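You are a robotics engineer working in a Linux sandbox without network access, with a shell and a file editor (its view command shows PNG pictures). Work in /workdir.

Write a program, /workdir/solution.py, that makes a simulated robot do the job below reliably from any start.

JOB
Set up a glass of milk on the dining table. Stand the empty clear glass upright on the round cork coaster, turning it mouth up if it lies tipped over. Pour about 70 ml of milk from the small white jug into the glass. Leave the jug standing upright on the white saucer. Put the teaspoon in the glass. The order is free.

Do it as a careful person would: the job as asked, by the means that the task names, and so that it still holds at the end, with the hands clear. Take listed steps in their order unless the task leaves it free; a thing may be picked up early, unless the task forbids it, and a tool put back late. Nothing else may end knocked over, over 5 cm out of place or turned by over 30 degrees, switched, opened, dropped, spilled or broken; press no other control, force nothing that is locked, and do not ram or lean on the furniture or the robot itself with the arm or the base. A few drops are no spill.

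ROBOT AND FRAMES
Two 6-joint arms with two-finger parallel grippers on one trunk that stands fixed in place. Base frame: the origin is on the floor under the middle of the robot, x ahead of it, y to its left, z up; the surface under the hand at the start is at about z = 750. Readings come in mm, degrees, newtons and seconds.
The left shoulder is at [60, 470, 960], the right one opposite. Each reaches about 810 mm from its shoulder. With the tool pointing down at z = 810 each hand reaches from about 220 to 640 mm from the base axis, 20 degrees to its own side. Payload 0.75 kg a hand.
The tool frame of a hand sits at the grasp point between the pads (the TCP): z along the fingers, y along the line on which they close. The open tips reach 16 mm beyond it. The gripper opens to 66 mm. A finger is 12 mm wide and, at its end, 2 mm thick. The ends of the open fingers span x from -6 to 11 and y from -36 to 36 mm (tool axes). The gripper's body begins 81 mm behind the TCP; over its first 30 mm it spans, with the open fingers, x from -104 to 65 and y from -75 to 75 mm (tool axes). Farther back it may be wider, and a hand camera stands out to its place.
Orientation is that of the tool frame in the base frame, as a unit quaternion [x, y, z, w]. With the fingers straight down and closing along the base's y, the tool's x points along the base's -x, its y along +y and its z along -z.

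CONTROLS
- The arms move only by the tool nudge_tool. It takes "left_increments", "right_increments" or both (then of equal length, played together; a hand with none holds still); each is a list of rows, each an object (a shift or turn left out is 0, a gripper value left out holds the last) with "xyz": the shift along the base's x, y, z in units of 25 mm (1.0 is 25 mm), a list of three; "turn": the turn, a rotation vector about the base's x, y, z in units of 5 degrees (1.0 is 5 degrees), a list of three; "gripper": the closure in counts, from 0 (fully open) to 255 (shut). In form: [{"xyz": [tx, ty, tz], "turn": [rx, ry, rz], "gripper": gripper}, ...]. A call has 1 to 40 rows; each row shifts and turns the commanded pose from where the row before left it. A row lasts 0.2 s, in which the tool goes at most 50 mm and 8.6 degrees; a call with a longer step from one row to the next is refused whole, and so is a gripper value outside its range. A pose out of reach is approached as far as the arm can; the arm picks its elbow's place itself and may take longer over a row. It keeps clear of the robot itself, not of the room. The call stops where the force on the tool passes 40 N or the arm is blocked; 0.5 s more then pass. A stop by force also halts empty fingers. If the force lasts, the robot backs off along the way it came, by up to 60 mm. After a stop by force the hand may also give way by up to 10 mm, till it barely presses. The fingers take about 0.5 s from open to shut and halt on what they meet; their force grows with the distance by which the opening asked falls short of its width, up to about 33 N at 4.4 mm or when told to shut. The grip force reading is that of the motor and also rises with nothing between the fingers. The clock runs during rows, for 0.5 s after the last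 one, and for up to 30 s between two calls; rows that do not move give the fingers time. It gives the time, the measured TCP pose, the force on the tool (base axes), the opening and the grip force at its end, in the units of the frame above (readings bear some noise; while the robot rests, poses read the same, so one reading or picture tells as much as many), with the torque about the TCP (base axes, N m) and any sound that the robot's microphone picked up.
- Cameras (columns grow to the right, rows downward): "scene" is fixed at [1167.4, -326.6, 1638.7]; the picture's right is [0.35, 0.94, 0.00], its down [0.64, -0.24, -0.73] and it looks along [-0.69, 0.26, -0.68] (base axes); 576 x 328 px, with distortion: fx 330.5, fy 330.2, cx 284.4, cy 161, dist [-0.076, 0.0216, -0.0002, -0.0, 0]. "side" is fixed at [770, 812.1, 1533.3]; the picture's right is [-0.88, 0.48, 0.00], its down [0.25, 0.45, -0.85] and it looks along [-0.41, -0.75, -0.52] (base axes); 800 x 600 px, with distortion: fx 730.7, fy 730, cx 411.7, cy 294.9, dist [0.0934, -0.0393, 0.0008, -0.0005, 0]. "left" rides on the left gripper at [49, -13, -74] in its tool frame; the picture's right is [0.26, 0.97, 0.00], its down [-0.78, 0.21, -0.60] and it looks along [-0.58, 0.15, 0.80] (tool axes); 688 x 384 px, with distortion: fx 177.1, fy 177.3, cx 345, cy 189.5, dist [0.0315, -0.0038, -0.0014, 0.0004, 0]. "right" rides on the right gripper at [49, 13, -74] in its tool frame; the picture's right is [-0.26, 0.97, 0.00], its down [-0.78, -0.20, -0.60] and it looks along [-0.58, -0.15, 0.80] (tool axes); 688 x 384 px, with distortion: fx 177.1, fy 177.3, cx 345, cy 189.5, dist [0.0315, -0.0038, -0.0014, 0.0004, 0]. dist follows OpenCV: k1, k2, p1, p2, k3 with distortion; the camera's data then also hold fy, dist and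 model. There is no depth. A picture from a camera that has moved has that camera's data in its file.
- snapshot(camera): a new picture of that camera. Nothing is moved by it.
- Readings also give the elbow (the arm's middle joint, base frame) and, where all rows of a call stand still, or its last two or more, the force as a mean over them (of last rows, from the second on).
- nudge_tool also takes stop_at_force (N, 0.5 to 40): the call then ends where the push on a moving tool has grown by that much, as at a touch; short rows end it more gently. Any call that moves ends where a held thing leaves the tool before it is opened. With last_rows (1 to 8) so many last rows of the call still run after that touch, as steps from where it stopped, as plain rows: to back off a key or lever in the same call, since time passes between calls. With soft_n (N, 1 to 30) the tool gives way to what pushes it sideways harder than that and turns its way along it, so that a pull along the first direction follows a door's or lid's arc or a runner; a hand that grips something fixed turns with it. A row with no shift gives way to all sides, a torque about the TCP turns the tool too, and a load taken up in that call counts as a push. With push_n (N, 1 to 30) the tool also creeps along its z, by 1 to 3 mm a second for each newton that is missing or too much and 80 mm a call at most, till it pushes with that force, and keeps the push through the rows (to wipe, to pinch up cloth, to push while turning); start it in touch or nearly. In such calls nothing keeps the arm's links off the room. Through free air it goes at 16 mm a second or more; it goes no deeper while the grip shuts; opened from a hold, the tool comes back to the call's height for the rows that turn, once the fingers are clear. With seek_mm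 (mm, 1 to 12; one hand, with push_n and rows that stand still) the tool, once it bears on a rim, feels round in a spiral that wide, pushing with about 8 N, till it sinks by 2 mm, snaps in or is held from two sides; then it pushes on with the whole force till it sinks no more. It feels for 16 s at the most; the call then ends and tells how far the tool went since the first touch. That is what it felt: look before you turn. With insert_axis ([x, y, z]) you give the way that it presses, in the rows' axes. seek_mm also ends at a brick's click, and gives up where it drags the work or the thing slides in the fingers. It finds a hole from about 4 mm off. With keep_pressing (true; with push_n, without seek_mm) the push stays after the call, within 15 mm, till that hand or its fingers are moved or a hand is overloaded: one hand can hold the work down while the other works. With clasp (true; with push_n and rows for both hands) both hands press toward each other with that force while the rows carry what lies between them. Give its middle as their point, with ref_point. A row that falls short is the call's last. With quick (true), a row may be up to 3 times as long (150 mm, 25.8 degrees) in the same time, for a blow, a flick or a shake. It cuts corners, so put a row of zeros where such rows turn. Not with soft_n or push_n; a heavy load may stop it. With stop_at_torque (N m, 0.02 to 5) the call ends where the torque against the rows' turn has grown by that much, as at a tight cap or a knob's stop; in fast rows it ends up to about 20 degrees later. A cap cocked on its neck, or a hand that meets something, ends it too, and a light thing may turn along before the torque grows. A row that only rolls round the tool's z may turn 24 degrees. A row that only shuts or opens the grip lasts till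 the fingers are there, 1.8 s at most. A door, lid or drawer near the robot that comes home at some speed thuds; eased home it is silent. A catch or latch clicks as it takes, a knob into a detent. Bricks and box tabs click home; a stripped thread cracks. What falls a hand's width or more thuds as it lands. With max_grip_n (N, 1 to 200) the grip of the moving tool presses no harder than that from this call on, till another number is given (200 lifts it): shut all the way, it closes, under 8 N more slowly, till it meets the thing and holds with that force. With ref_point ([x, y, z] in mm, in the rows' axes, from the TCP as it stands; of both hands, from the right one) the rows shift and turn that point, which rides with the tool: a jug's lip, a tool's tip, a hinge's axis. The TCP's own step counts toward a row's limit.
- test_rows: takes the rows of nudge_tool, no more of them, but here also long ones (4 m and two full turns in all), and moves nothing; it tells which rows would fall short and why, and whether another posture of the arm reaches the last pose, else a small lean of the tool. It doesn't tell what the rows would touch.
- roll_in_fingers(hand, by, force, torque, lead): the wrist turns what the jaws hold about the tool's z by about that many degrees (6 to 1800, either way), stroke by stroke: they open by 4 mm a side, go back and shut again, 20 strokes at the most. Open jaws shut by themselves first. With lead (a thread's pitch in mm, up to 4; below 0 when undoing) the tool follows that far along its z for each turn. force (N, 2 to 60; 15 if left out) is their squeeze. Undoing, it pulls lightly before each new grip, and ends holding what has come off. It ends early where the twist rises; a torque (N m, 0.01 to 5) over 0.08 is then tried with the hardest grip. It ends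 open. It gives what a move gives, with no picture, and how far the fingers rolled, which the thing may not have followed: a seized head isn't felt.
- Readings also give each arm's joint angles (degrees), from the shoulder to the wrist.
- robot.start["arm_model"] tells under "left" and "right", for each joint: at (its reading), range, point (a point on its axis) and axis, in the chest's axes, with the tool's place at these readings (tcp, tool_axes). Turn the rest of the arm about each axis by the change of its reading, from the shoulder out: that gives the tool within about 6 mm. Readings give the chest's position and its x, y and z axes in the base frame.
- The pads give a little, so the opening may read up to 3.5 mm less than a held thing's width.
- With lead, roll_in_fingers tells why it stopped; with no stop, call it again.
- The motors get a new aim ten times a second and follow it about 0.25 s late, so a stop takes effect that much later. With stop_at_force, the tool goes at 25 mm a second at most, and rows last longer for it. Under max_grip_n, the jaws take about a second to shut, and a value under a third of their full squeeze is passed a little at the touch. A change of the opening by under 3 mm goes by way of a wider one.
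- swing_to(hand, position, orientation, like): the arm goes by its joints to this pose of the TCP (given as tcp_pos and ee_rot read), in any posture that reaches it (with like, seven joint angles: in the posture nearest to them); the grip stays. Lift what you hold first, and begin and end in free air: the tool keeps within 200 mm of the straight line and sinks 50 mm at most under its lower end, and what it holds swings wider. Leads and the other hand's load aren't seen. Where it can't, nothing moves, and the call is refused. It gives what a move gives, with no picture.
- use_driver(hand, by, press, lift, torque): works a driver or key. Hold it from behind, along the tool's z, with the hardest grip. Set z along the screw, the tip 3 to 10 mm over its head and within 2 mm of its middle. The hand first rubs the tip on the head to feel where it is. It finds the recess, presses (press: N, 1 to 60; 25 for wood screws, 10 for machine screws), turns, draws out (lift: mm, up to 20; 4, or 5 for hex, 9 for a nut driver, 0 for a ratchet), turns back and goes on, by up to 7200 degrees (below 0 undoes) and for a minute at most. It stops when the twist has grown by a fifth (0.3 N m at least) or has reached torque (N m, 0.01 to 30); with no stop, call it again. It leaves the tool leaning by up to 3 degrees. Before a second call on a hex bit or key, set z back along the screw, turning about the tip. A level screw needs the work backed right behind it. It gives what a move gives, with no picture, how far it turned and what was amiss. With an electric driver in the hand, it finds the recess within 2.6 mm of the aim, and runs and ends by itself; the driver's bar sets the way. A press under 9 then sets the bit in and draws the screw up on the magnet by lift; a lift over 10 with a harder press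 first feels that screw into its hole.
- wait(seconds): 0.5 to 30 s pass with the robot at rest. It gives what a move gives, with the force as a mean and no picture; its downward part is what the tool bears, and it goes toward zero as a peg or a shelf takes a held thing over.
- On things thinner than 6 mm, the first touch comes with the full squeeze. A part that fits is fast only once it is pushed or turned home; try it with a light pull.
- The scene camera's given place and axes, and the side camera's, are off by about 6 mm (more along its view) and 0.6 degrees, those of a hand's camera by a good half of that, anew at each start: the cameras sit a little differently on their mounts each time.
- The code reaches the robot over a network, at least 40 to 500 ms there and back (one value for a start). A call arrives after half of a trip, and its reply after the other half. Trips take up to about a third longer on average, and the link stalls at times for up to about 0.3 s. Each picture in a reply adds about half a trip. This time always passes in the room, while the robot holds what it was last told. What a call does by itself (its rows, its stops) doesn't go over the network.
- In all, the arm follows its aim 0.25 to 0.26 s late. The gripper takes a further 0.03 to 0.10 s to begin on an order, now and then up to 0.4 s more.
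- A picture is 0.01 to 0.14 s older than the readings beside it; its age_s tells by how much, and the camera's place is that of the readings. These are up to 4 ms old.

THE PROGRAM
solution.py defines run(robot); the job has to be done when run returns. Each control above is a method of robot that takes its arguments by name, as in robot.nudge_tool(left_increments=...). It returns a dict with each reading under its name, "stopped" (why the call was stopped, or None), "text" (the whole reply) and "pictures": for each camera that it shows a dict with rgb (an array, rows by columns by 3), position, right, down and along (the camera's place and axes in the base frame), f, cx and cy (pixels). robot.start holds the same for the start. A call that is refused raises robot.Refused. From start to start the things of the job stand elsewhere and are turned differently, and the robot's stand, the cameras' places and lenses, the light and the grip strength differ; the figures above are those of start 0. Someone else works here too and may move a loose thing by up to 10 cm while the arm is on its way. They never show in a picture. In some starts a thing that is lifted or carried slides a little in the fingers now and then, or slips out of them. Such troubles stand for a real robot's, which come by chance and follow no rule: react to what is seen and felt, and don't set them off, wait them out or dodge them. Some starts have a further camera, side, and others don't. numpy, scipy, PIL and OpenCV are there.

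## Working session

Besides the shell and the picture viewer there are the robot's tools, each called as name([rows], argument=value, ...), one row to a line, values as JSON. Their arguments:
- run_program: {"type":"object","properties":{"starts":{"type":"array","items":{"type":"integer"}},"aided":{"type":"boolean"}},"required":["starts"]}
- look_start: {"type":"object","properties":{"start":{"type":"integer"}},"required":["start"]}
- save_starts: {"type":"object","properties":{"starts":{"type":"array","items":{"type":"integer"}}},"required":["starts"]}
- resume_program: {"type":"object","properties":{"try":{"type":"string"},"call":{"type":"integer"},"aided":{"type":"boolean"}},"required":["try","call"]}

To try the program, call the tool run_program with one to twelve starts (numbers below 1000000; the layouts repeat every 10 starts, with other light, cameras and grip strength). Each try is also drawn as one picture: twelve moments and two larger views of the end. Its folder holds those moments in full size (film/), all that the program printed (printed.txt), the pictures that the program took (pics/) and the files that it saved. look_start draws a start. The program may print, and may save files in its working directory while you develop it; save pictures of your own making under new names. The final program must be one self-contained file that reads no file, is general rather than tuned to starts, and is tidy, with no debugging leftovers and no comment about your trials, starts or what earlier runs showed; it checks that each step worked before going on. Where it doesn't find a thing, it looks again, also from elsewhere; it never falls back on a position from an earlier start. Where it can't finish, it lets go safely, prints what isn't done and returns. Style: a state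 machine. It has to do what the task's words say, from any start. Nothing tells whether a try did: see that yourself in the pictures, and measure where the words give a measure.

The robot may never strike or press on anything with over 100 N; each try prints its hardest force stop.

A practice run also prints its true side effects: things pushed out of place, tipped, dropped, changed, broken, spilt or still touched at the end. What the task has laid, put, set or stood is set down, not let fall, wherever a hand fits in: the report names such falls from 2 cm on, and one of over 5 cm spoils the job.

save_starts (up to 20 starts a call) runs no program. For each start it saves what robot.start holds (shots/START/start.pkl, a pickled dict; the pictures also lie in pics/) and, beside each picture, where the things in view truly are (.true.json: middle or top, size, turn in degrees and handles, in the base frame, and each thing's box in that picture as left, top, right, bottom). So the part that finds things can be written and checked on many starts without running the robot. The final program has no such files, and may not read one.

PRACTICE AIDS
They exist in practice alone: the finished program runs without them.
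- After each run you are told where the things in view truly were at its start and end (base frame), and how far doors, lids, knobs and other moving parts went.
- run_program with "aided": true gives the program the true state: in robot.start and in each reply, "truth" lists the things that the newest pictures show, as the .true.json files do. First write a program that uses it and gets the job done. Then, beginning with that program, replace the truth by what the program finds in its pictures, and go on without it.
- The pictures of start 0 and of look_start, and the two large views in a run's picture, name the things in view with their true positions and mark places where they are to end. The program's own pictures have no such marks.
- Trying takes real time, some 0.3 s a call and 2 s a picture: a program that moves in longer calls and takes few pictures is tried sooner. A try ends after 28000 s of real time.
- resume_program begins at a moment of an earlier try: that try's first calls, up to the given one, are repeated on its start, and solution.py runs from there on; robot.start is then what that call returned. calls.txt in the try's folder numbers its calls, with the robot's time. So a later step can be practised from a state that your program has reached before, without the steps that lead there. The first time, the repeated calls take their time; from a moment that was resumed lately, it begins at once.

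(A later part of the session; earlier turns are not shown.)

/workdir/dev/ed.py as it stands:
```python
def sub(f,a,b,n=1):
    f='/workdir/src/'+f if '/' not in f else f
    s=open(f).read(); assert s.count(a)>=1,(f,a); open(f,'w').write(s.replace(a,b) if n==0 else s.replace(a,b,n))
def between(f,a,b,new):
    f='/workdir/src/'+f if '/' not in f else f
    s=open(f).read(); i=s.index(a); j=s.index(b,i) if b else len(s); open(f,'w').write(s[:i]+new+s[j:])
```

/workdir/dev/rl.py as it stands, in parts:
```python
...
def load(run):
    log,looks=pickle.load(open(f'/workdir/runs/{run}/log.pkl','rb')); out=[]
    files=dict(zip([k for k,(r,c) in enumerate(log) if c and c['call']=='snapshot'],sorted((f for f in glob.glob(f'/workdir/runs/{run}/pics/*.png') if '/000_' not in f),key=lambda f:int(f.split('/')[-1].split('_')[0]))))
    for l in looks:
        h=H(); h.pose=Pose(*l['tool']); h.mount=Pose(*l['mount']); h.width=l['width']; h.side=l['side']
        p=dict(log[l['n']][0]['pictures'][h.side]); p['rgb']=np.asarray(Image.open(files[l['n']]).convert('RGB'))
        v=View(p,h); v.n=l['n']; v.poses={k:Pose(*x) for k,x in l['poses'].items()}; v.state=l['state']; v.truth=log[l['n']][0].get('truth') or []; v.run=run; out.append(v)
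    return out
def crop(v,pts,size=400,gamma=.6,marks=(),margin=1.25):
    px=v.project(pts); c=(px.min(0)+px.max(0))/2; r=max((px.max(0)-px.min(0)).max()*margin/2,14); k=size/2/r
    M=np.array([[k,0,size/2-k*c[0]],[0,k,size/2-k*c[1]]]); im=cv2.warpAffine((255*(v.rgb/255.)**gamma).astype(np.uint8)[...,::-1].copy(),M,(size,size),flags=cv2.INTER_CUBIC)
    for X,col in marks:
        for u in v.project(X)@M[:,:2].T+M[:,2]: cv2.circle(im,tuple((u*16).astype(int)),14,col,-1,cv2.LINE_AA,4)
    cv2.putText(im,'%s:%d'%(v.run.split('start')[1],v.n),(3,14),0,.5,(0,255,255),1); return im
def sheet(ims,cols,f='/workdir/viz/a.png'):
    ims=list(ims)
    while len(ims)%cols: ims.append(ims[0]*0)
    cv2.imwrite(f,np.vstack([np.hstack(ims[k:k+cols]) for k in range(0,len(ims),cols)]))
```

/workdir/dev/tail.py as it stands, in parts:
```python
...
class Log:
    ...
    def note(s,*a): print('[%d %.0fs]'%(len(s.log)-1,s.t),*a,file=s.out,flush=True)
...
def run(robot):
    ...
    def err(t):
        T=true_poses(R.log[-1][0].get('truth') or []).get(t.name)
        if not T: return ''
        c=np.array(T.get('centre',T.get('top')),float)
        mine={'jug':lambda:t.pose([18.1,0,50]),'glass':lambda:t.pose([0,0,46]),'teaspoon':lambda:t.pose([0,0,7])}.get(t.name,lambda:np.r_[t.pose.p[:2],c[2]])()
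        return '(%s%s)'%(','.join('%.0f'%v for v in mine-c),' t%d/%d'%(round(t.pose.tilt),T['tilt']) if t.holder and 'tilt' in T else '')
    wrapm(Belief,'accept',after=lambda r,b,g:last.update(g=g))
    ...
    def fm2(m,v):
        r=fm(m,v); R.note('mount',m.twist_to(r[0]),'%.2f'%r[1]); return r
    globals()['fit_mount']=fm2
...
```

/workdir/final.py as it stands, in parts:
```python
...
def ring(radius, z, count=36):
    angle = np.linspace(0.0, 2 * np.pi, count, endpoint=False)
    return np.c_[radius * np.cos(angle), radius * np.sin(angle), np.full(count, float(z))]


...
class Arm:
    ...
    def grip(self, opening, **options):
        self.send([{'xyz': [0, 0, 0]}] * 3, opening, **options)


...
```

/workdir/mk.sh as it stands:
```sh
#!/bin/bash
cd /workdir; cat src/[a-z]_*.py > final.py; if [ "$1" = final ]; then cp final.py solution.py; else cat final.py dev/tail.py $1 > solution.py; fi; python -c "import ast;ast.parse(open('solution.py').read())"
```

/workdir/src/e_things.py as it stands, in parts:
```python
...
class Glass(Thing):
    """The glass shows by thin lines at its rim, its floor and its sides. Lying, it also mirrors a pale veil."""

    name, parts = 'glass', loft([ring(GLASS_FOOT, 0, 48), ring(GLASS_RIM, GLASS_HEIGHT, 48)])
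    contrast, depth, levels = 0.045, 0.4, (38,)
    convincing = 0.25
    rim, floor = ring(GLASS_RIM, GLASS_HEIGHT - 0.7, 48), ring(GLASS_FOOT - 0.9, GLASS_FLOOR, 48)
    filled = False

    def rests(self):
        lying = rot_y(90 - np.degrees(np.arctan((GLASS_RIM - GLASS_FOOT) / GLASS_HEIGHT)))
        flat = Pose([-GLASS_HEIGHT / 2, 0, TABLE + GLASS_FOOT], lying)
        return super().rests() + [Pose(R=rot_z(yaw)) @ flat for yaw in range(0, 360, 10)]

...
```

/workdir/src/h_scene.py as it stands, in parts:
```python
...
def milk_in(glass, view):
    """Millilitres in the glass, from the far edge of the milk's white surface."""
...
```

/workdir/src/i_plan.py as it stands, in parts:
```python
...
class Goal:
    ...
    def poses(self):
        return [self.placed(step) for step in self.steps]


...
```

```bash
cd /workdir; python - <<'EOF'
exec(open('/workdir/dev/ed.py').read())
sub('e_things.py',"contrast, depth, levels = 0.045, 0.4, (38,)\n    convincing = 0.25","contrast, depth, levels = 0.045, 0.4, (38,)\n    convincing = 0.33")
sub('/workdir/dev/tail.py',"r=fm(m,v); R.note(","v[0].hand.grip(0); R.note('shut',v[0].hand.width,v[0].hand.squeeze); v[0].hand.grip(66); r=fm(m,v); R.note(")
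sub('/workdir/dev/tail.py',"        return '(%s%s)'%(','.join('%.0f'%v for v in mine-c)","        if t.name in('coaster','saucer') and not last.get('n')==len(R.log): last.update(n=len(R.log),drift=mine-c)\n        elif t.name not in('coaster','saucer'): mine=mine-last.get('drift',0)\n        return '(%s%s)'%(','.join('%.0f'%v for v in mine-c)")
EOF
./mk.sh
```

```text
(no output)
```

run_program(starts=[9,1], aided=true)

```text
start 9: the program ran to its end; ended at 556 s after 373 calls; force stops 0; side effects: none; picture: runs/012_start9/film.png
truly, at the start (base frame, mm): tumbler middle [479.0, -86.0, 788.0], turned 82.0 degrees; coaster top [367.0, -23.0, 756.0], turned -134.0 degrees; milk jug middle [309.0, -271.0, 800.0], turned -12.0 degrees; saucer top [498.0, -466.0, 756.0], turned 81.0 degrees; teaspoon middle [571.0, 181.0, 757.0], turned -78.0 degrees
truly, at the end (base frame, mm): tumbler middle [369.0, -22.0, 802.0], turned -71.0 degrees; coaster top [367.0, -22.0, 756.0], turned -134.0 degrees; milk jug middle [504.0, -483.0, 806.0], turned -74.0 degrees; saucer top [498.0, -466.0, 756.0], turned 81.0 degrees; teaspoon middle [382.0, -20.0, 823.0], turned -180.0 degrees; saucer middle [498.0, -466.0, 760.0], turned 81.0 degrees
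Setback: the teaspoon is not between the fingers.
Done. The glass holds 65 ml.

start 1: the program ran to its end; ended at 499 s after 349 calls; force stops 0; side effects: none; picture: runs/012_start1/film.png
truly, at the start (base frame, mm): tumbler middle [479.0, -86.0, 788.0], turned 82.0 degrees; coaster top [339.0, 80.0, 756.0], turned 164.0 degrees; milk jug middle [319.0, -188.0, 800.0], turned 7.0 degrees; saucer top [542.0, -344.0, 756.0], turned -27.0 degrees; teaspoon middle [466.0, 147.0, 757.0], turned -60.0 degrees; lid middle [600.0, -100.0, 857.0], turned 0.0 degrees
truly, at the end (base frame, mm): tumbler middle [339.0, 74.0, 802.0], turned -67.0 degrees; coaster top [340.0, 79.0, 756.0], turned 163.0 degrees; milk jug middle [553.0, -358.0, 806.0], turned -61.0 degrees; saucer top [542.0, -344.0, 756.0], turned -27.0 degrees; teaspoon middle [331.0, 64.0, 823.0], turned 48.0 degrees; saucer middle [542.0, -344.0, 760.0], turned -27.0 degrees
Done. The glass holds 66 ml.
```

```bash
cd /workdir; cat > dev/nt.sh <<'EOF'
#!/bin/bash
# compact notes: drops landmarks from look lines
sed -E 's/ (tea t|sauce|coast) [0-9]+:[0-9.-]+(\([^)]*\))?//g; s/ tea t OUT//' /workdir/runs/$1/notes.txt | cut -c1-170
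EOF
chmod +x dev/nt.sh; dev/nt.sh 012_start9 | awk 'NR<6 || NR>17' | grep -v "look . w6[56].*[0-9]$" | head -150
```

```text
[0 0s] == calibrate
[6 9s] shut 0.1 23.9
[7 11s] mount [ 3.  -1.  -0.6 -0.8  0.4 -0.1] 0.84
[13 20s] shut 0.1 25.4
[14 22s] mount [0.5 1.1 1.1 0.3 0.4 0.5] 0.86
[38 65s] == take right glass ease 25 cost 0 tip [-36.6   0.   62. ] [ 64.8  45.4  95.  -99.2  58.5  51.3]
[41 77s]   look r w66.0 5/1.1 teasp 46:0.92(-1,1,0) glass 209:0.64(-1,2,-2)
[43 80s]      settle left 2.7
[44 80s]   look r w29.0 0/0.1 glass 233:0.60(-1,2,-2)
[47 84s]   look r w29.0 1/0.2 teasp 29:0.42(-1,1,0) glass 202:0.59(-1,2,-2)
[55 92s]   look r w29.0 0/0.0 teasp 48:0.46(-1,1,0) glass 219:0.61(-1,2,-2)
[59 98s]   look r w4.6 0/0.1 glass* 246:0.67(-2,-1,1 t79/78)
[62 102s]   look r w3.0 1/0.1 glass* 248:0.74(-1,-2,1 t72/72)
[62 102s] == deliver
[62 102s]    goal rest coaster 90 q [55.3 37.2 77.8 -4.6 58.9 54.2] reach 30
[64 106s]   look r w3.0 1/0.6 glass* 285:0.56(-2,-2,1 t51/52)
[66 109s]   look r w3.0 2/0.2 teasp 16:0.43(3,5,0) glass* 281:0.69(1,2,-0 t23/23)
[68 112s]   look r w3.0 2/0.2 jug 232:0.53(0,4,0) teasp 46:0.77(-1,4,0) glass* 252:0.62(0,3,1 t0/1)
[68 112s] == set_down
[70 114s]   look r w3.0 1/0.0 jug 226:0.50(0,4,0) teasp 49:0.76(-2,3,0) glass* 246:0.60(0,3,1 t0/2)
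[72 116s]   look r w3.0 1/0.0 jug 179:0.49(0,4,0) teasp 56:0.81(-2,3,0) glass* 221:0.68(-0,4,0 t0/2)
[84 130s]    pressed: height 8.2 -> -0.2 in 6
[86 132s]   look r w29.1 1/0.2 jug OUT(-0,4,0) glass 212:0.52(1,3,0)
[89 136s]   look r w29.1 1/0.2 jug 347:0.84(-0,4,0) glass 125:0.67(1,4,0)
[89 136s] == take right jug ease 25 cost 1 tip [ 21.6 -19.4  72.1] [ 34.5   7.  127.8   3.9  44.2  -3.8]
[91 140s]   look r w29.1 1/0.2 jug 238:0.96(0,3,0)
[95 144s]   look r w29.1 0/0.1 jug 249:0.96(0,3,0)
[97 146s]   look r w29.1 0/0.0 jug 274:0.96(0,2,0)
[104 153s]   look r w29.1 0/0.0 jug 291:0.96(0,2,0)
[108 158s]   look r w5.3 1/0.2 jug* 240:1.00(-0,3,1 t2/2) glass 51:0.77(1,1,0)
[111 162s]   look r w4.8 0/0.2 jug* 251:1.00(-1,3,1 t8/8) glass 29:0.78(1,1,0)
[111 162s] == deliver
[111 162s]    goal pour glass 330 q [ 74.6  53.3  61.5 -79.   98.4  75.1] reach 19
[114 170s]   look l w66.0 6/0.6 jug* OUT(-3,2,-1 t8/8) glass 117:0.63(1,2,0)
[116 173s]   look r w4.8 1/0.2 jug* 221:1.00(1,2,0 t4/4) glass 221:0.54(1,1,0)
[117 177s]    force right 29 [43.1, 47.9, 0.0, 51.3, -5.9, 80.8, 30.1]
[118 177s]   look r w4.8 1/0.4 jug* 251:1.00(-0,2,-1 t0/0) teasp 116:0.74(-1,1,0)
[118 177s] == pour
[119 178s]    force right 32 [43.2, 49.0, 0.0, 47.7, -5.5, 83.1, 30.3]
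[120 178s]   look l w66.0 1/0.1 jug* OUT(-1,-0,-1 t0/0) glass 116:0.50(0,1,0)
[121 178s]   look r w4.8 0/0.1 jug* 251:1.00(0,1,-0 t0/0) teasp 113:0.79(-1,1,0)
[122 183s]    force right 33 [52.4, 44.0, 0.0, 54.8, -25.1, 79.6, 42.7]
[123 184s]    force right 32 [52.2, 42.1, 0.0, 57.5, -25.3, 78.1, 43.1]
[124 184s]   look l w66.0 0/0.1 jug* OUT(-2,0,-0 t20/20) glass 116:0.62(0,1,0)
[125 184s]   look r w4.8 1/0.1 jug* 255:1.00(-1,2,0 t20/20) teasp 139:0.81(-1,1,0)
[127 188s]   look l w66.0 0/0.1 jug* 72:0.51(1,2,-0 t31/30) glass 115:0.45(1,2,0)
[128 188s]   look r w4.8 0/0.1 jug* 249:1.00(1,2,-1 t30/30) teasp 133:0.78(-1,1,0) glass 107:0.94(1,2,0)
[131 191s]   look r w4.8 0/0.1 jug* 254:1.00(0,2,-0 t33/33) teasp 147:0.75(-1,1,0) glass 115:0.99(1,2,0)
[133 195s]   look l w66.0 0/0.0 jug* 71:0.47(1,3,-0 t34/33) glass 114:0.51(1,2,0)
[133 195s]    tilt 33.6 milk 0.0
[136 198s]   look r w4.8 0/0.0 jug* 251:1.00(1,2,-1 t36/36) teasp 147:0.79(-1,0,0) glass 122:0.96(1,2,0)
[138 201s]   look l w66.0 0/0.0 jug* 71:0.45(2,3,-1 t36/36) glass 114:0.49(1,2,0)
[138 201s]    tilt 36.3 milk 0.0
[140 203s]   look r w4.8 0/0.0 jug* 252:1.00(1,3,-1 t38/38) teasp 136:0.78(-1,0,0) glass 124:0.96(1,2,0)
[142 207s]   look l w66.0 0/0.0 jug* 72:0.31(2,3,-1 t38/38) glass 114:0.60(1,2,0)
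[142 207s]    tilt 38.3 milk 0.0
[144 209s]   look r w4.8 0/0.0 jug* 249:1.00(1,3,-1 t42/42) teasp 132:0.69(-1,0,0) glass 125:0.99(1,2,0)
[146 212s]   look l w66.0 0/0.0 jug* OUT(2,3,-0 t42/42) glass 115:0.58(1,2,0)
[146 212s]    tilt 42.0 milk 0.0
[148 215s]   look r w4.8 0/0.0 jug* 250:1.00(1,3,-0 t45/45) teasp 130:0.69(-1,0,0) glass 124:1.00(1,2,0)
[150 218s]   look l w66.0 0/0.1 jug* OUT(1,3,1 t45/45) glass 115:0.63(1,2,0)
[150 218s]    tilt 44.8 milk 0.0
[153 221s]   look r w4.8 1/0.1 jug* 239:1.00(1,3,-0 t48/48) teasp 120:0.63(-1,0,0)
[155 225s]   look l w66.0 0/0.0 jug* OUT(-0,3,-0 t48/48) glass 114:0.69(1,2,0)
[155 225s]    tilt 48.1 milk 0.0
[157 227s]   look r w4.8 1/0.0 jug* 232:1.00(0,3,0 t51/51) teasp 117:0.61(-1,0,0)
[159 231s]   look l w66.0 0/0.0 jug* OUT(-1,2,0 t51/51) glass 114:0.64(0,1,0)
[159 231s]    tilt 50.7 milk 0.0
[161 233s]   look r w4.8 0/0.0 jug* 220:1.00(-0,3,0 t53/54) teasp 110:0.59(-1,0,0)
[163 236s]   look l w66.0 0/0.0 jug* OUT(-1,2,0 t53/54) glass 114:0.71(1,2,0)
[163 236s]    tilt 53.5 milk 0.0
[165 239s]   look r w4.8 0/0.1 jug* 207:0.97(-1,3,-0 t57/57) teasp 102:0.53(-1,1,0)
[167 242s]   look l w66.0 0/0.0 jug* OUT(-1,1,1 t57/57) glass 114:0.75(1,2,0)
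[167 242s]    tilt 57.2 milk 0.8
[169 244s]   look r w4.8 0/0.0 jug* 144:0.95(-0,3,-0 t60/60) teasp 96:0.49(-0,1,0)
[171 248s]   look l w66.0 0/0.1 jug* OUT(-0,2,-0 t60/60) glass 112:0.74(1,3,0)
[173 251s]   look l w66.0 0/0.0 jug* OUT(-0,2,-0 t60/60) glass 112:0.71(1,3,0)
[173 251s]    tilt 60.2 milk 11.1
[175 253s]   look r w4.8 1/0.1 jug* 125:0.92(-1,3,0 t63/63) teasp 84:0.40(-0,1,0)
[177 257s]   look l w66.0 0/0.0 jug* OUT(-1,3,0 t63/63) glass 112:0.74(1,3,0)
[179 260s]   look l w66.0 0/0.0 jug* OUT(-1,3,1 t63/63) glass 112:0.80(1,3,0)
[181 264s]   look l w66.0 0/0.0 jug* OUT(-1,3,1 t63/63) glass 112:0.85(1,3,0)
[183 267s]   look l w66.0 0/0.0 jug* OUT(-1,3,1 t63/63) glass 112:0.74(1,3,0)
[183 267s]    tilt 63.2 milk 29.2
[185 270s]   look r w4.8 1/0.1 jug* 110:0.96(-1,2,1 t66/66) teasp 77:0.24(-0,1,0)
[187 273s]   look l w66.0 0/0.0 jug* OUT(-1,2,2 t66/66) glass 112:0.73(1,3,0)
[189 277s]   look l w66.0 0/0.0 jug* OUT(-1,2,2 t66/66) glass 112:0.73(1,3,0)
[189 277s]    tilt 65.7 milk 37.1
[192 280s]   look r w4.8 1/0.0 jug* 94:0.94(-2,0,1 t70/69) teasp OUT(-0,1,0)
[194 283s]   look l w66.0 0/0.0 jug* OUT(-2,0,-1 t70/69) glass 112:0.66(1,3,0)
[196 287s]   look l w66.0 0/0.0 jug* OUT(-2,-1,-2 t70/69) glass 112:0.69(1,3,0)
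[196 287s]    tilt 69.5 milk 53.9
[199 290s]   look r w4.8 0/0.0 jug* 84:0.97(-2,0,1 t71/70) teasp OUT(-0,1,0)
[201 294s]   look l w66.0 0/0.0 jug* OUT(-2,0,1 t71/70) glass 112:0.61(1,3,0)
[203 297s]   look l w66.0 0/0.0 jug* OUT(-2,0,1 t71/70) glass 112:0.69(1,3,0)
[203 297s]    tilt 70.7 milk 60.1
[205 299s]   look r w4.8 1/0.1 jug* 81:0.87(-2,0,1 t72/71) teasp 59:0.21(-0,1,0)
[207 303s]   look l w66.0 0/0.0 jug* OUT(-2,-1,1 t72/71) glass 112:0.59(1,3,0)
[209 306s]   look l w66.0 0/0.0 jug* OUT(-2,-1,2 t72/71) glass 112:0.57(1,3,0)
[209 306s]    tilt 71.7 milk 70.9
[212 316s]    force right 29 [42.9, 49.0, 0.0, 48.1, -5.7, 82.6, 29.4]
[214 319s]   look l w66.0 0/0.1 jug* OUT(-3,-2,0 t1/1) glass 112:0.57(1,2,0)
[214 319s]    tilt 0.5 milk 64.6
[215 319s]   look r w4.8 1/0.3 jug* 257:1.00(0,1,-1 t1/1) teasp 113:0.79(-1,1,0)
[215 319s] == deliver
[215 319s]    goal rest saucer 285 q [-0.2 24.  99.2 -6.6 56.3 32.4] reach 18
[218 328s]   look r w4.4 1/0.4 jug* 246:1.00(1,1,0 t1/1)
[220 332s]   look r w4.9 1/0.3 jug* 225:1.00(1,0,-0 t0/0)
[222 335s]   look r w4.9 1/0.0 jug* 48:1.00(0,0,-1 t0/0)
[222 335s] == set_down
[225 338s]   look r w4.9 0/0.0 jug* 48:1.00(-0,1,-0 t0/1)
[228 341s]   look r w4.9 0/0.0 jug* 40:1.00(-0,0,-0 t0/1)
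[240 354s]    pressed: height 8.9 -> -1.0 in 6
[242 356s]   look r w28.6 0/0.0 jug 79:0.97(-0,1,0)
[245 360s]   look r w28.6 1/0.0 jug 50:0.97(-0,1,0)
[245 360s] == take left teaspoon ease 25 cost 0 tip [-48.   0.   0.] [ -25.6   53.2   62.    -0.5   63.7 -131.2]
[248 369s]   look l w66.0 3/0.2 teasp 85:0.95(1,0,0)
[252 373s]   look l w20.2 1/0.1 teasp 93:0.96(1,0,0)
[259 382s]   look l w20.2 2/0.4 teasp 155:1.00(2,-0,0)
[267 391s]   look l w20.2 0/0.1 teasp 166:0.98(2,-0,0)
[274 398s]    pressed: height 5.6 -> 4.4 in 2
[275 400s] PRINT Setback: the teaspoon is not between the fingers.
[275 400s] == recover
[278 408s] == survey
[282 418s]   look r w66.1 1/0.1 jug 32:1.00(-0,1,0) glass 55:0.83(3,4,0)
[284 420s]   look r w66.1 0/0.0 jug 33:1.00(-0,1,0) glass 46:0.75(3,4,0)
[288 428s]   look r w66.1 2/0.4 glass 40:0.71(3,4,0)
[290 431s]   look r w66.1 1/0.1 jug 111:0.95(-0,0,0) glass 39:0.70(3,4,0)
[294 439s]   look l w65.7 2/0.3 glass 47:0.86(-1,-0,0)
[296 441s]   look l w65.7 1/0.3 glass 34:0.73(-1,-0,0)
[300 450s]   look l w65.7 1/0.2 glass 14:0.16(-0,-0,0)
[302 452s]   look l w65.7 1/0.4 glass 41:0.62(3,4,0)
[302 452s] found saucer [ 493. -466.  767.] y0 t0; coaster [365. -18. 753.] y0 t0; jug [ 499. -482.  806.] y-75 t0; tea tin [599. -98. 808.] y90 t0; teaspoon [558. 183. 7
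[302 452s] == take left teaspoon ease 25 cost 0 tip [-48.   0.   0.] [ -26.2   52.4   63.3   -0.6   63.4 -130.6]
[304 460s]   look l w65.7 1/0.0 teasp 90:1.00(3,1,0)
[309 466s]   look l w20.2 1/0.0 teasp 94:1.00(3,1,0)
[312 470s]   look l w20.2 1/0.1 teasp 153:1.00(3,1,0)
[323 482s]   look l w20.2 0/0.0 teasp 168:0.99(3,0,0)
[334 493s]    pressed: height 5.3 -> -2.2 in 5
[336 495s]   look l w8.1 0/0.0 teasp* 134:1.00(3,0,-1 t2/0)
[338 498s]   look l w8.1 0/0.0 teasp* 135:0.99(2,0,-2 t4/0)
[338 498s] == deliver
[338 498s]    goal dip glass 180 q [ -71.9   47.3   71.6   70.6   63.8 -111.2] reach 9
[341 504s]   look r w66.1 1/0.2 teasp* 46:0.55(0,-3,1 t4/0) glass 111:0.41(-0,-0,0)
[343 508s]   look l w8.1 0/0.0 teasp* 139:0.92(-2,-6,4 t21/24)
[345 512s]   look l w8.1 0/0.0 teasp* 129:0.95(-6,-5,2 t48/50)
[347 516s]   look l w8.1 2/0.1 teasp* 59:1.00(-7,-3,-1 t67/67)
[347 516s] == dip
[350 519s]   look r w66.1 0/0.1 glass 112:0.49(-0,-1,0)
[351 519s]   look l w8.1 0/0.0 teasp* 65:0.98(-5,-2,-1 t66/66)
```

View /workdir/runs/012_start9/film.png

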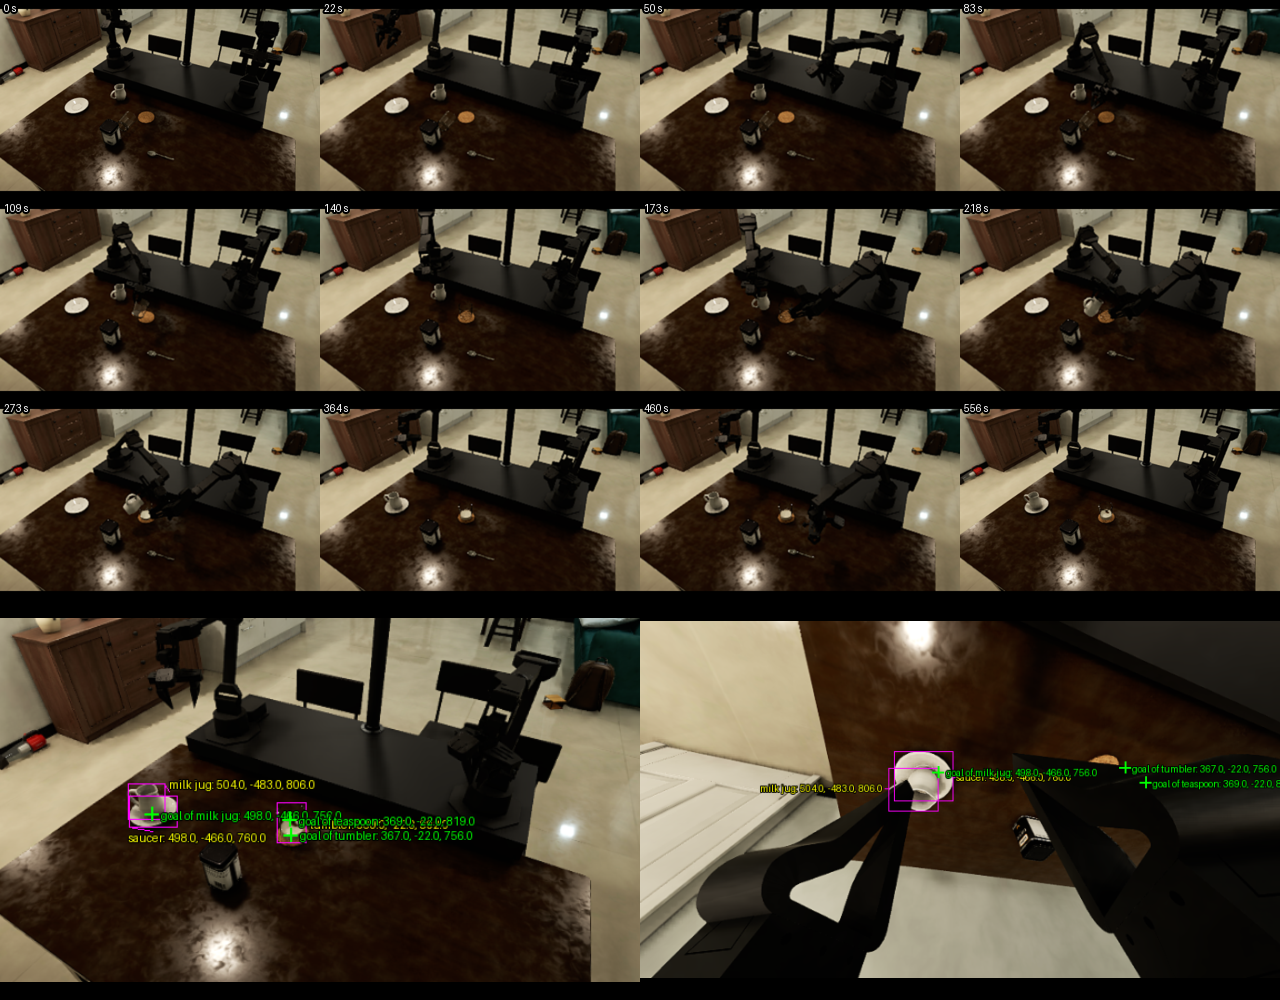

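```bash
cd /workdir; dev/nt.sh 012_start9 | tail -14; grep -h "tilt.*milk" runs/012_start1/notes.txt | tail -9 | tr '\n' ' '; grep -h "pressed\|force\|goal" runs/012_start1/notes.txt; cat > /tmp/d.py <<'EOF'
exec(open('/workdir/dev/rl.py').read())
g=Glass(); ims=[]
for run in ('012_start9','012_start1'):
    V=load(run); W=[v for v in V if v.state=='pour' and v.side=='left']
    print([ {k:t[k] for k in t if k!='box'} for t in V[-1].truth+V[-2].truth if t['name']=='teaspoon'][:1])
    ml=[]
    for v in W: g.place=v.poses['glass']; ml.append(milk_in(g,v))
    print(np.array(ml)); k=next(i for i,m in enumerate(ml) if m>0)
    for v in [W[k-1],W[k],W[k+2],W[-2],W[-1]]:
        g.place=P=v.poses['glass']; m=milk_in(g,v); ims.append(crop(v,P(g.corners),400,.8,marks=[(P(ring(32.9,12,24)),(0,0,255)),(P(ring(33.9,12+m/3.46,24)),(0,255,0)),(P(g.rim[::2]),(255,0,0))]))
    for v in V[-6:]:
        if v.n!=V[-3].n: ims.append(crop(v,v.poses['glass'](np.vstack([g.corners,[[0,0,125]]])),400,.7))
sheet(ims,5)
EOF
python /tmp/d.py
```

```text
[341 504s]   look r w66.1 1/0.2 teasp* 46:0.55(0,-3,1 t4/0) glass 111:0.41(-0,-0,0)
[343 508s]   look l w8.1 0/0.0 teasp* 139:0.92(-2,-6,4 t21/24)
[345 512s]   look l w8.1 0/0.0 teasp* 129:0.95(-6,-5,2 t48/50)
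[347 516s]   look l w8.1 2/0.1 teasp* 59:1.00(-7,-3,-1 t67/67)
[347 516s] == dip
[350 519s]   look r w66.1 0/0.1 glass 112:0.49(-0,-1,0)
[351 519s]   look l w8.1 0/0.0 teasp* 65:0.98(-5,-2,-1 t66/66)
[356 526s]   look r w66.1 0/0.1 teasp* 49:0.50(-2,-2,-2 t67/65) glass 107:0.48(-0,-1,0)
[366 538s]    pressed: height 7.5 -> -11.9 in 8
[370 543s]   look r w66.1 1/0.1 glass 108:0.46(1,-1,0)
[371 543s]   look l w20.1 3/0.3 glass 102:0.83(0,-0,0)
[371 543s] == inspect
[373 556s] == report
[373 556s] PRINT Done. The glass holds 65 ml.
[163 234s]    tilt 53.4 milk 0.0 [167 240s]    tilt 58.4 milk 0.0 [171 245s]    tilt 58.5 milk 0.8 [179 258s]    tilt 63.1 milk 32.7 [189 274s]    tilt 66.0 milk 47.7 [195 283s]    tilt 68.6 milk 55.7 [201 292s]    tilt 69.6 milk 61.0 [207 301s]    tilt 70.8 milk 71.8 [212 313s]    tilt 1.9 milk 66.4 [64 103s]    goal rest [290. -50. 750.] 90 q [ 61.2  25.4 100.3  -8.5  49.2  69. ] reach 31
[80 124s]    pressed: height 8.7 -> 2.2 in 5
[112 162s]    goal pour glass 330 q [ 80.1  44.2  81.6 -70.4 101.2  85.3] reach 17
[213 313s]    goal rest saucer 300 q [12.9 34.2 81.2 -2.4 64.7 31.5] reach 17
[236 345s]    pressed: height 9.0 -> -1.5 in 7
[268 387s]    goal rest coaster 105 q [-50.7  26.   97.2  -8.4  52.4 121.9] reach 28
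[286 407s]    pressed: height 8.6 -> 0.3 in 6
[311 439s]    pressed: height 5.9 -> -2.9 in 5
[316 444s]    goal dip glass 45 q [-36.5  40.3  90.5 -68.2  76.  -51.4] reach 10
[342 483s]    pressed: height 6.8 -> -4.9 in 6Traceback (most recent call last):
  File "/tmp/d.py", line 4, in <module>
    V=load(run); W=[v for v in V if v.state=='pour' and v.side=='left']
                                                        ^^^^^^
AttributeError: 'View' object has no attribute 'side'
```

View /workdir/viz/a.png

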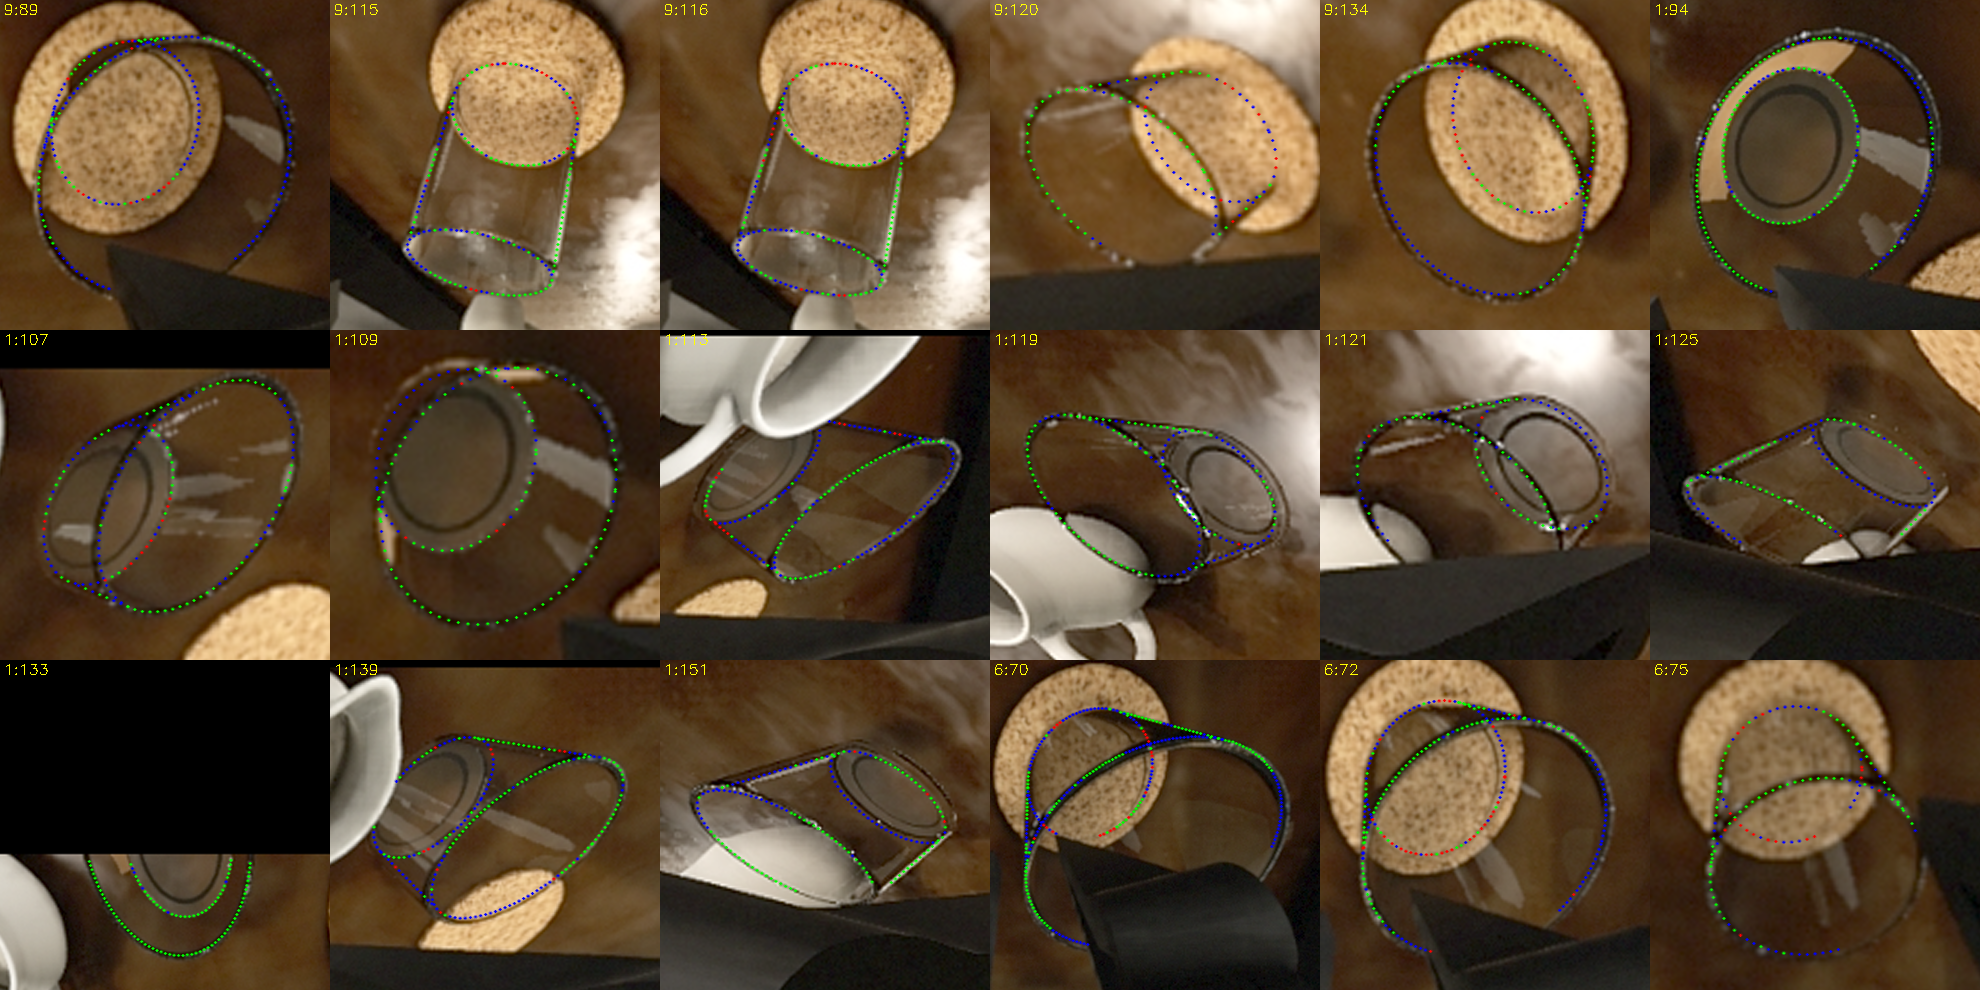

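```bash
cd /workdir && ls && wc -l src/*.py && cat mk.sh && cat dev/tail.py && cat dev/nt.sh && cat dev/rl.py && cat dev/ed.py
```

```text
dev
final.py
mk.sh
mont.py
pics
runs
shots
solution.py
src
src_v1
start0
viz
  131 src/a_base.py
  123 src/b_arm.py
   72 src/c_shapes.py
  167 src/d_view.py
  198 src/e_things.py
  194 src/f_belief.py
   86 src/g_search.py
  139 src/h_scene.py
  216 src/i_plan.py
   80 src/j_errands.py
  107 src/k_moves.py
  267 src/l_job.py
 1780 total
#!/bin/bash
cd /workdir; cat src/[a-z]_*.py > final.py; if [ "$1" = final ]; then cp final.py solution.py; else cat final.py dev/tail.py $1 > solution.py; fi; python -c "import ast;ast.parse(open('solution.py').read())"


# ---- development logging
import pickle, traceback, time
np.set_printoptions(suppress=True,linewidth=220,precision=1)
class Log:
    def __init__(s,robot): s.robot=robot; s.start=robot.start; s.Refused=robot.Refused; s.log=[({k:v for k,v in robot.start.items()},None)]; s.out=open('notes.txt','w'); s.truth=list(robot.start.get('truth') or []); s.t=0; s.job=None
    def __getattr__(s,name):
        f=getattr(s.robot,name)
        def call(**kw):
            try: r=f(**kw)
            except s.Refused as e: s.note('REFUSED',e); raise
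            k=dict(r); k['pictures']={c:{a:b for a,b in p.items() if a!='rgb'} for c,p in (r.get('pictures') or {}).items()}
            s.log.append((k,{'call':name,'kw':kw})); s.truth=list(r.get('truth') or [])+s.truth[:40]; s.t=r.get('time_s',s.t)
            if r.get('stopped'): s.note('STOP',r['stopped'],[r.get(h+'_wrist_force') for h in('left','right')])
            for h in('left','right'):
                if h+'_increments' in kw:
                    F=np.linalg.norm(r[h+'_wrist_force'])
                    if F>28: s.note('   force',h,round(F),r[h+'_joint angles'])
            if 'sound' in r['text'].lower(): s.note('SOUND',[l for l in r['text'].split('\n') if 'sound' in l.lower()])
            return r
        return call
    def note(s,*a): print('[%d %.0fs]'%(len(s.log)-1,s.t),*a,file=s.out,flush=True)
def true_poses(T):
    T={t['name']:t for t in T[::-1]}; o={}
    for a,b in (('milk jug','jug'),('saucer','saucer'),('coaster','coaster'),('teaspoon','teaspoon'),('tumbler','glass')):
        if a in T: o[b]=T[a]
    return o
def overlay(view,things,k=2,gamma=.7):
    im=cv2.resize((255*(view.rgb/255.)**gamma).astype(np.uint8)[...,::-1],None,fx=k,fy=k,interpolation=cv2.INTER_CUBIC)
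    for t in things:
        if t.place is None: continue
        rel=view.pose.inverse()@t.pose
        for X,N,line,_ in t.marks(view,rel):
            if len(X):
                c=rel(X)
                for u,v in view.pixels(c[view.shows(c)]): cv2.circle(im,(int(((u+.5)*k-.5)*16),int(((v+.5)*k-.5)*16)),9,(0,0,255) if line=='rough' else (0,255,0),-1,cv2.LINE_AA,4)
    return im
def wrapm(cls,name,after=None,before=None):
    f=getattr(cls,name); static=isinstance(cls.__dict__.get(name),staticmethod)
    def g(*a,**k):
        if before: before(*a)
        r=f(*a,**k)
        if after: after(r,*a)
        return r
    g.__name__=name; setattr(cls,name,staticmethod(g) if static else g)
def run(robot):
    R=Log(robot); last={}; looks=[]
    def err(t):
        T=true_poses(R.log[-1][0].get('truth') or []).get(t.name)
        if not T: return ''
        c=np.array(T.get('centre',T.get('top')),float)
        mine={'jug':lambda:t.pose([18.1,0,50]),'glass':lambda:t.pose([0,0,46]),'teaspoon':lambda:t.pose([0,0,7])}.get(t.name,lambda:np.r_[t.pose.p[:2],c[2]])()
        if t.name in('coaster','saucer') and not last.get('n')==len(R.log): last.update(n=len(R.log),drift=mine-c)
        elif t.name not in('coaster','saucer'): mine=mine-last.get('drift',0)
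        return '(%s%s)'%(','.join('%.0f'%v for v in mine-c),' t%d/%d'%(round(t.pose.tilt),T['tilt']) if t.holder and 'tilt' in T else '')
    wrapm(Belief,'accept',after=lambda r,b,g:last.update(g=g))
    def looked(r,sc,h):
        v,seen=r; g=last.pop('g',None); n=len(R.log)-1
        looks.append(dict(n=n,side=h.side,tool=(h.pose.p,h.pose.R),mount=(h.mount.p,h.mount.R),width=h.width,poses={t.name:(t.pose.p,t.pose.R) for t in sc.known()},state=last.get('state')))
        R.note('  look',h.side[0],'w%.1f'%h.width,*(['%.0f/%.1f'%(np.linalg.norm(g.twists[:3]),np.linalg.norm(g.twists[3:6]))]+['%s%s %s%s'%(t.name[:5],'*'*bool(t.holder),'%d:%.2f'%(g.count[t],g.support[t]) if t in g.count else 'OUT',err(t)) for t in sc.known() if g.count.get(t,99)>9 and not t.base] if g else ['not aligned']))
        cv2.imwrite('o%03d.jpg'%n,overlay(v,sc.known()),[cv2.IMWRITE_JPEG_QUALITY,85])
    wrapm(Scene,'look',after=looked)
    wrapm(Scene,'find',after=lambda r,sc,v:R.note('found',*['%s %s y%.0f t%.0f;'%(t.name,t.centre.round(),t.pose.yaw,t.pose.tilt) for t in sc.known()]))
    wrapm(Arm,'settle',after=lambda r,h,*a:r>2.6 and R.note('     settle left %.1f'%r))
    wrapm(Moves,'press_down',before=lambda h,height,give:last.update(h0=(height(),len(R.log))),after=lambda r,h,height,give:R.note('   pressed: height %.1f -> %.1f in %d'%(last['h0'][0],height(),len(R.log)-last['h0'][1])))
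    wrapm(Job,'read_level',after=lambda r,j,o:R.note('   tilt %.1f milk %.1f'%(j.scene.jug.pose.tilt,j.scene.milk)))
    wrapm(Job,'choose_goal',after=lambda g,j,h,t:R.note('   goal',g.kind,g.base.name if g.base else g.poses[-1].p,g.yaw,'q',h.solve(g.poses[-1]@t.place.inverse()),'reach %.0f'%t.reach()))
    fm=fit_mount
    def fm2(m,v):
        v[0].hand.grip(0); R.note('shut',v[0].hand.width,v[0].hand.squeeze); v[0].hand.grip(66); r=fm(m,v); R.note('mount',m.twist_to(r[0]),'%.2f'%r[1]); return r
    globals()['fit_mount']=fm2
    def entering(name):
        def f(j):
            last['state']=name; p=j.pick
            R.note('==',name,*(['%s %s ease %.0f cost %.0f tip'%(p.hand.side,p.thing.name,p.ease,p.grasp.cost),p.grasp.tool(FINGER_TIP),p.hand.solve(p.thing.pose@p.grasp.tool)] if name=='take' else []))
        return f
    for name in 'calibrate survey take deliver set_down pour dip inspect recover give_up report'.split(): wrapm(Job,name,before=entering(name))
    import builtins
    def pr(*a,**k):
        builtins.print(*a,**k)
        if 'file' not in k: R.note('PRINT',*a)
    globals()['print']=pr
    try: Job(R).run()
    except Exception: R.note(traceback.format_exc()); print(traceback.format_exc()[-500:])
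    pickle.dump((R.log,looks),open('log.pkl','wb'))
#!/bin/bash
# compact notes: drops landmarks from look lines
sed -E 's/ (tea t|sauce|coast) [0-9]+:[0-9.-]+(\([^)]*\))?//g; s/ tea t OUT//' /workdir/runs/$1/notes.txt | cut -c1-170
"""load looks of a run as views"""
exec(open('/workdir/dev/off.py').read())
from PIL import Image
class H: pass
def load(run):
    log,looks=pickle.load(open(f'/workdir/runs/{run}/log.pkl','rb')); out=[]
    files=dict(zip([k for k,(r,c) in enumerate(log) if c and c['call']=='snapshot'],sorted((f for f in glob.glob(f'/workdir/runs/{run}/pics/*.png') if '/000_' not in f),key=lambda f:int(f.split('/')[-1].split('_')[0]))))
    for l in looks:
        h=H(); h.pose=Pose(*l['tool']); h.mount=Pose(*l['mount']); h.width=l['width']; h.side=l['side']
        p=dict(log[l['n']][0]['pictures'][h.side]); p['rgb']=np.asarray(Image.open(files[l['n']]).convert('RGB'))
        v=View(p,h); v.n=l['n']; v.poses={k:Pose(*x) for k,x in l['poses'].items()}; v.state=l['state']; v.truth=log[l['n']][0].get('truth') or []; v.run=run; out.append(v)
    return out
def crop(v,pts,size=400,gamma=.6,marks=(),margin=1.25):
    px=v.project(pts); c=(px.min(0)+px.max(0))/2; r=max((px.max(0)-px.min(0)).max()*margin/2,14); k=size/2/r
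    M=np.array([[k,0,size/2-k*c[0]],[0,k,size/2-k*c[1]]]); im=cv2.warpAffine((255*(v.rgb/255.)**gamma).astype(np.uint8)[...,::-1].copy(),M,(size,size),flags=cv2.INTER_CUBIC)
    for X,col in marks:
        for u in v.project(X)@M[:,:2].T+M[:,2]: cv2.circle(im,tuple((u*16).astype(int)),14,col,-1,cv2.LINE_AA,4)
    cv2.putText(im,'%s:%d'%(v.run.split('start')[1],v.n),(3,14),0,.5,(0,255,255),1); return im
def sheet(ims,cols,f='/workdir/viz/a.png'):
    ims=list(ims)
    while len(ims)%cols: ims.append(ims[0]*0)
    cv2.imwrite(f,np.vstack([np.hstack(ims[k:k+cols]) for k in range(0,len(ims),cols)]))
def sub(f,a,b,n=1):
    f='/workdir/src/'+f if '/' not in f else f
    s=open(f).read(); assert s.count(a)>=1,(f,a); open(f,'w').write(s.replace(a,b) if n==0 else s.replace(a,b,n))
def between(f,a,b,new):
    f='/workdir/src/'+f if '/' not in f else f
    s=open(f).read(); i=s.index(a); j=s.index(b,i) if b else len(s); open(f,'w').write(s[:i]+new+s[j:])
```

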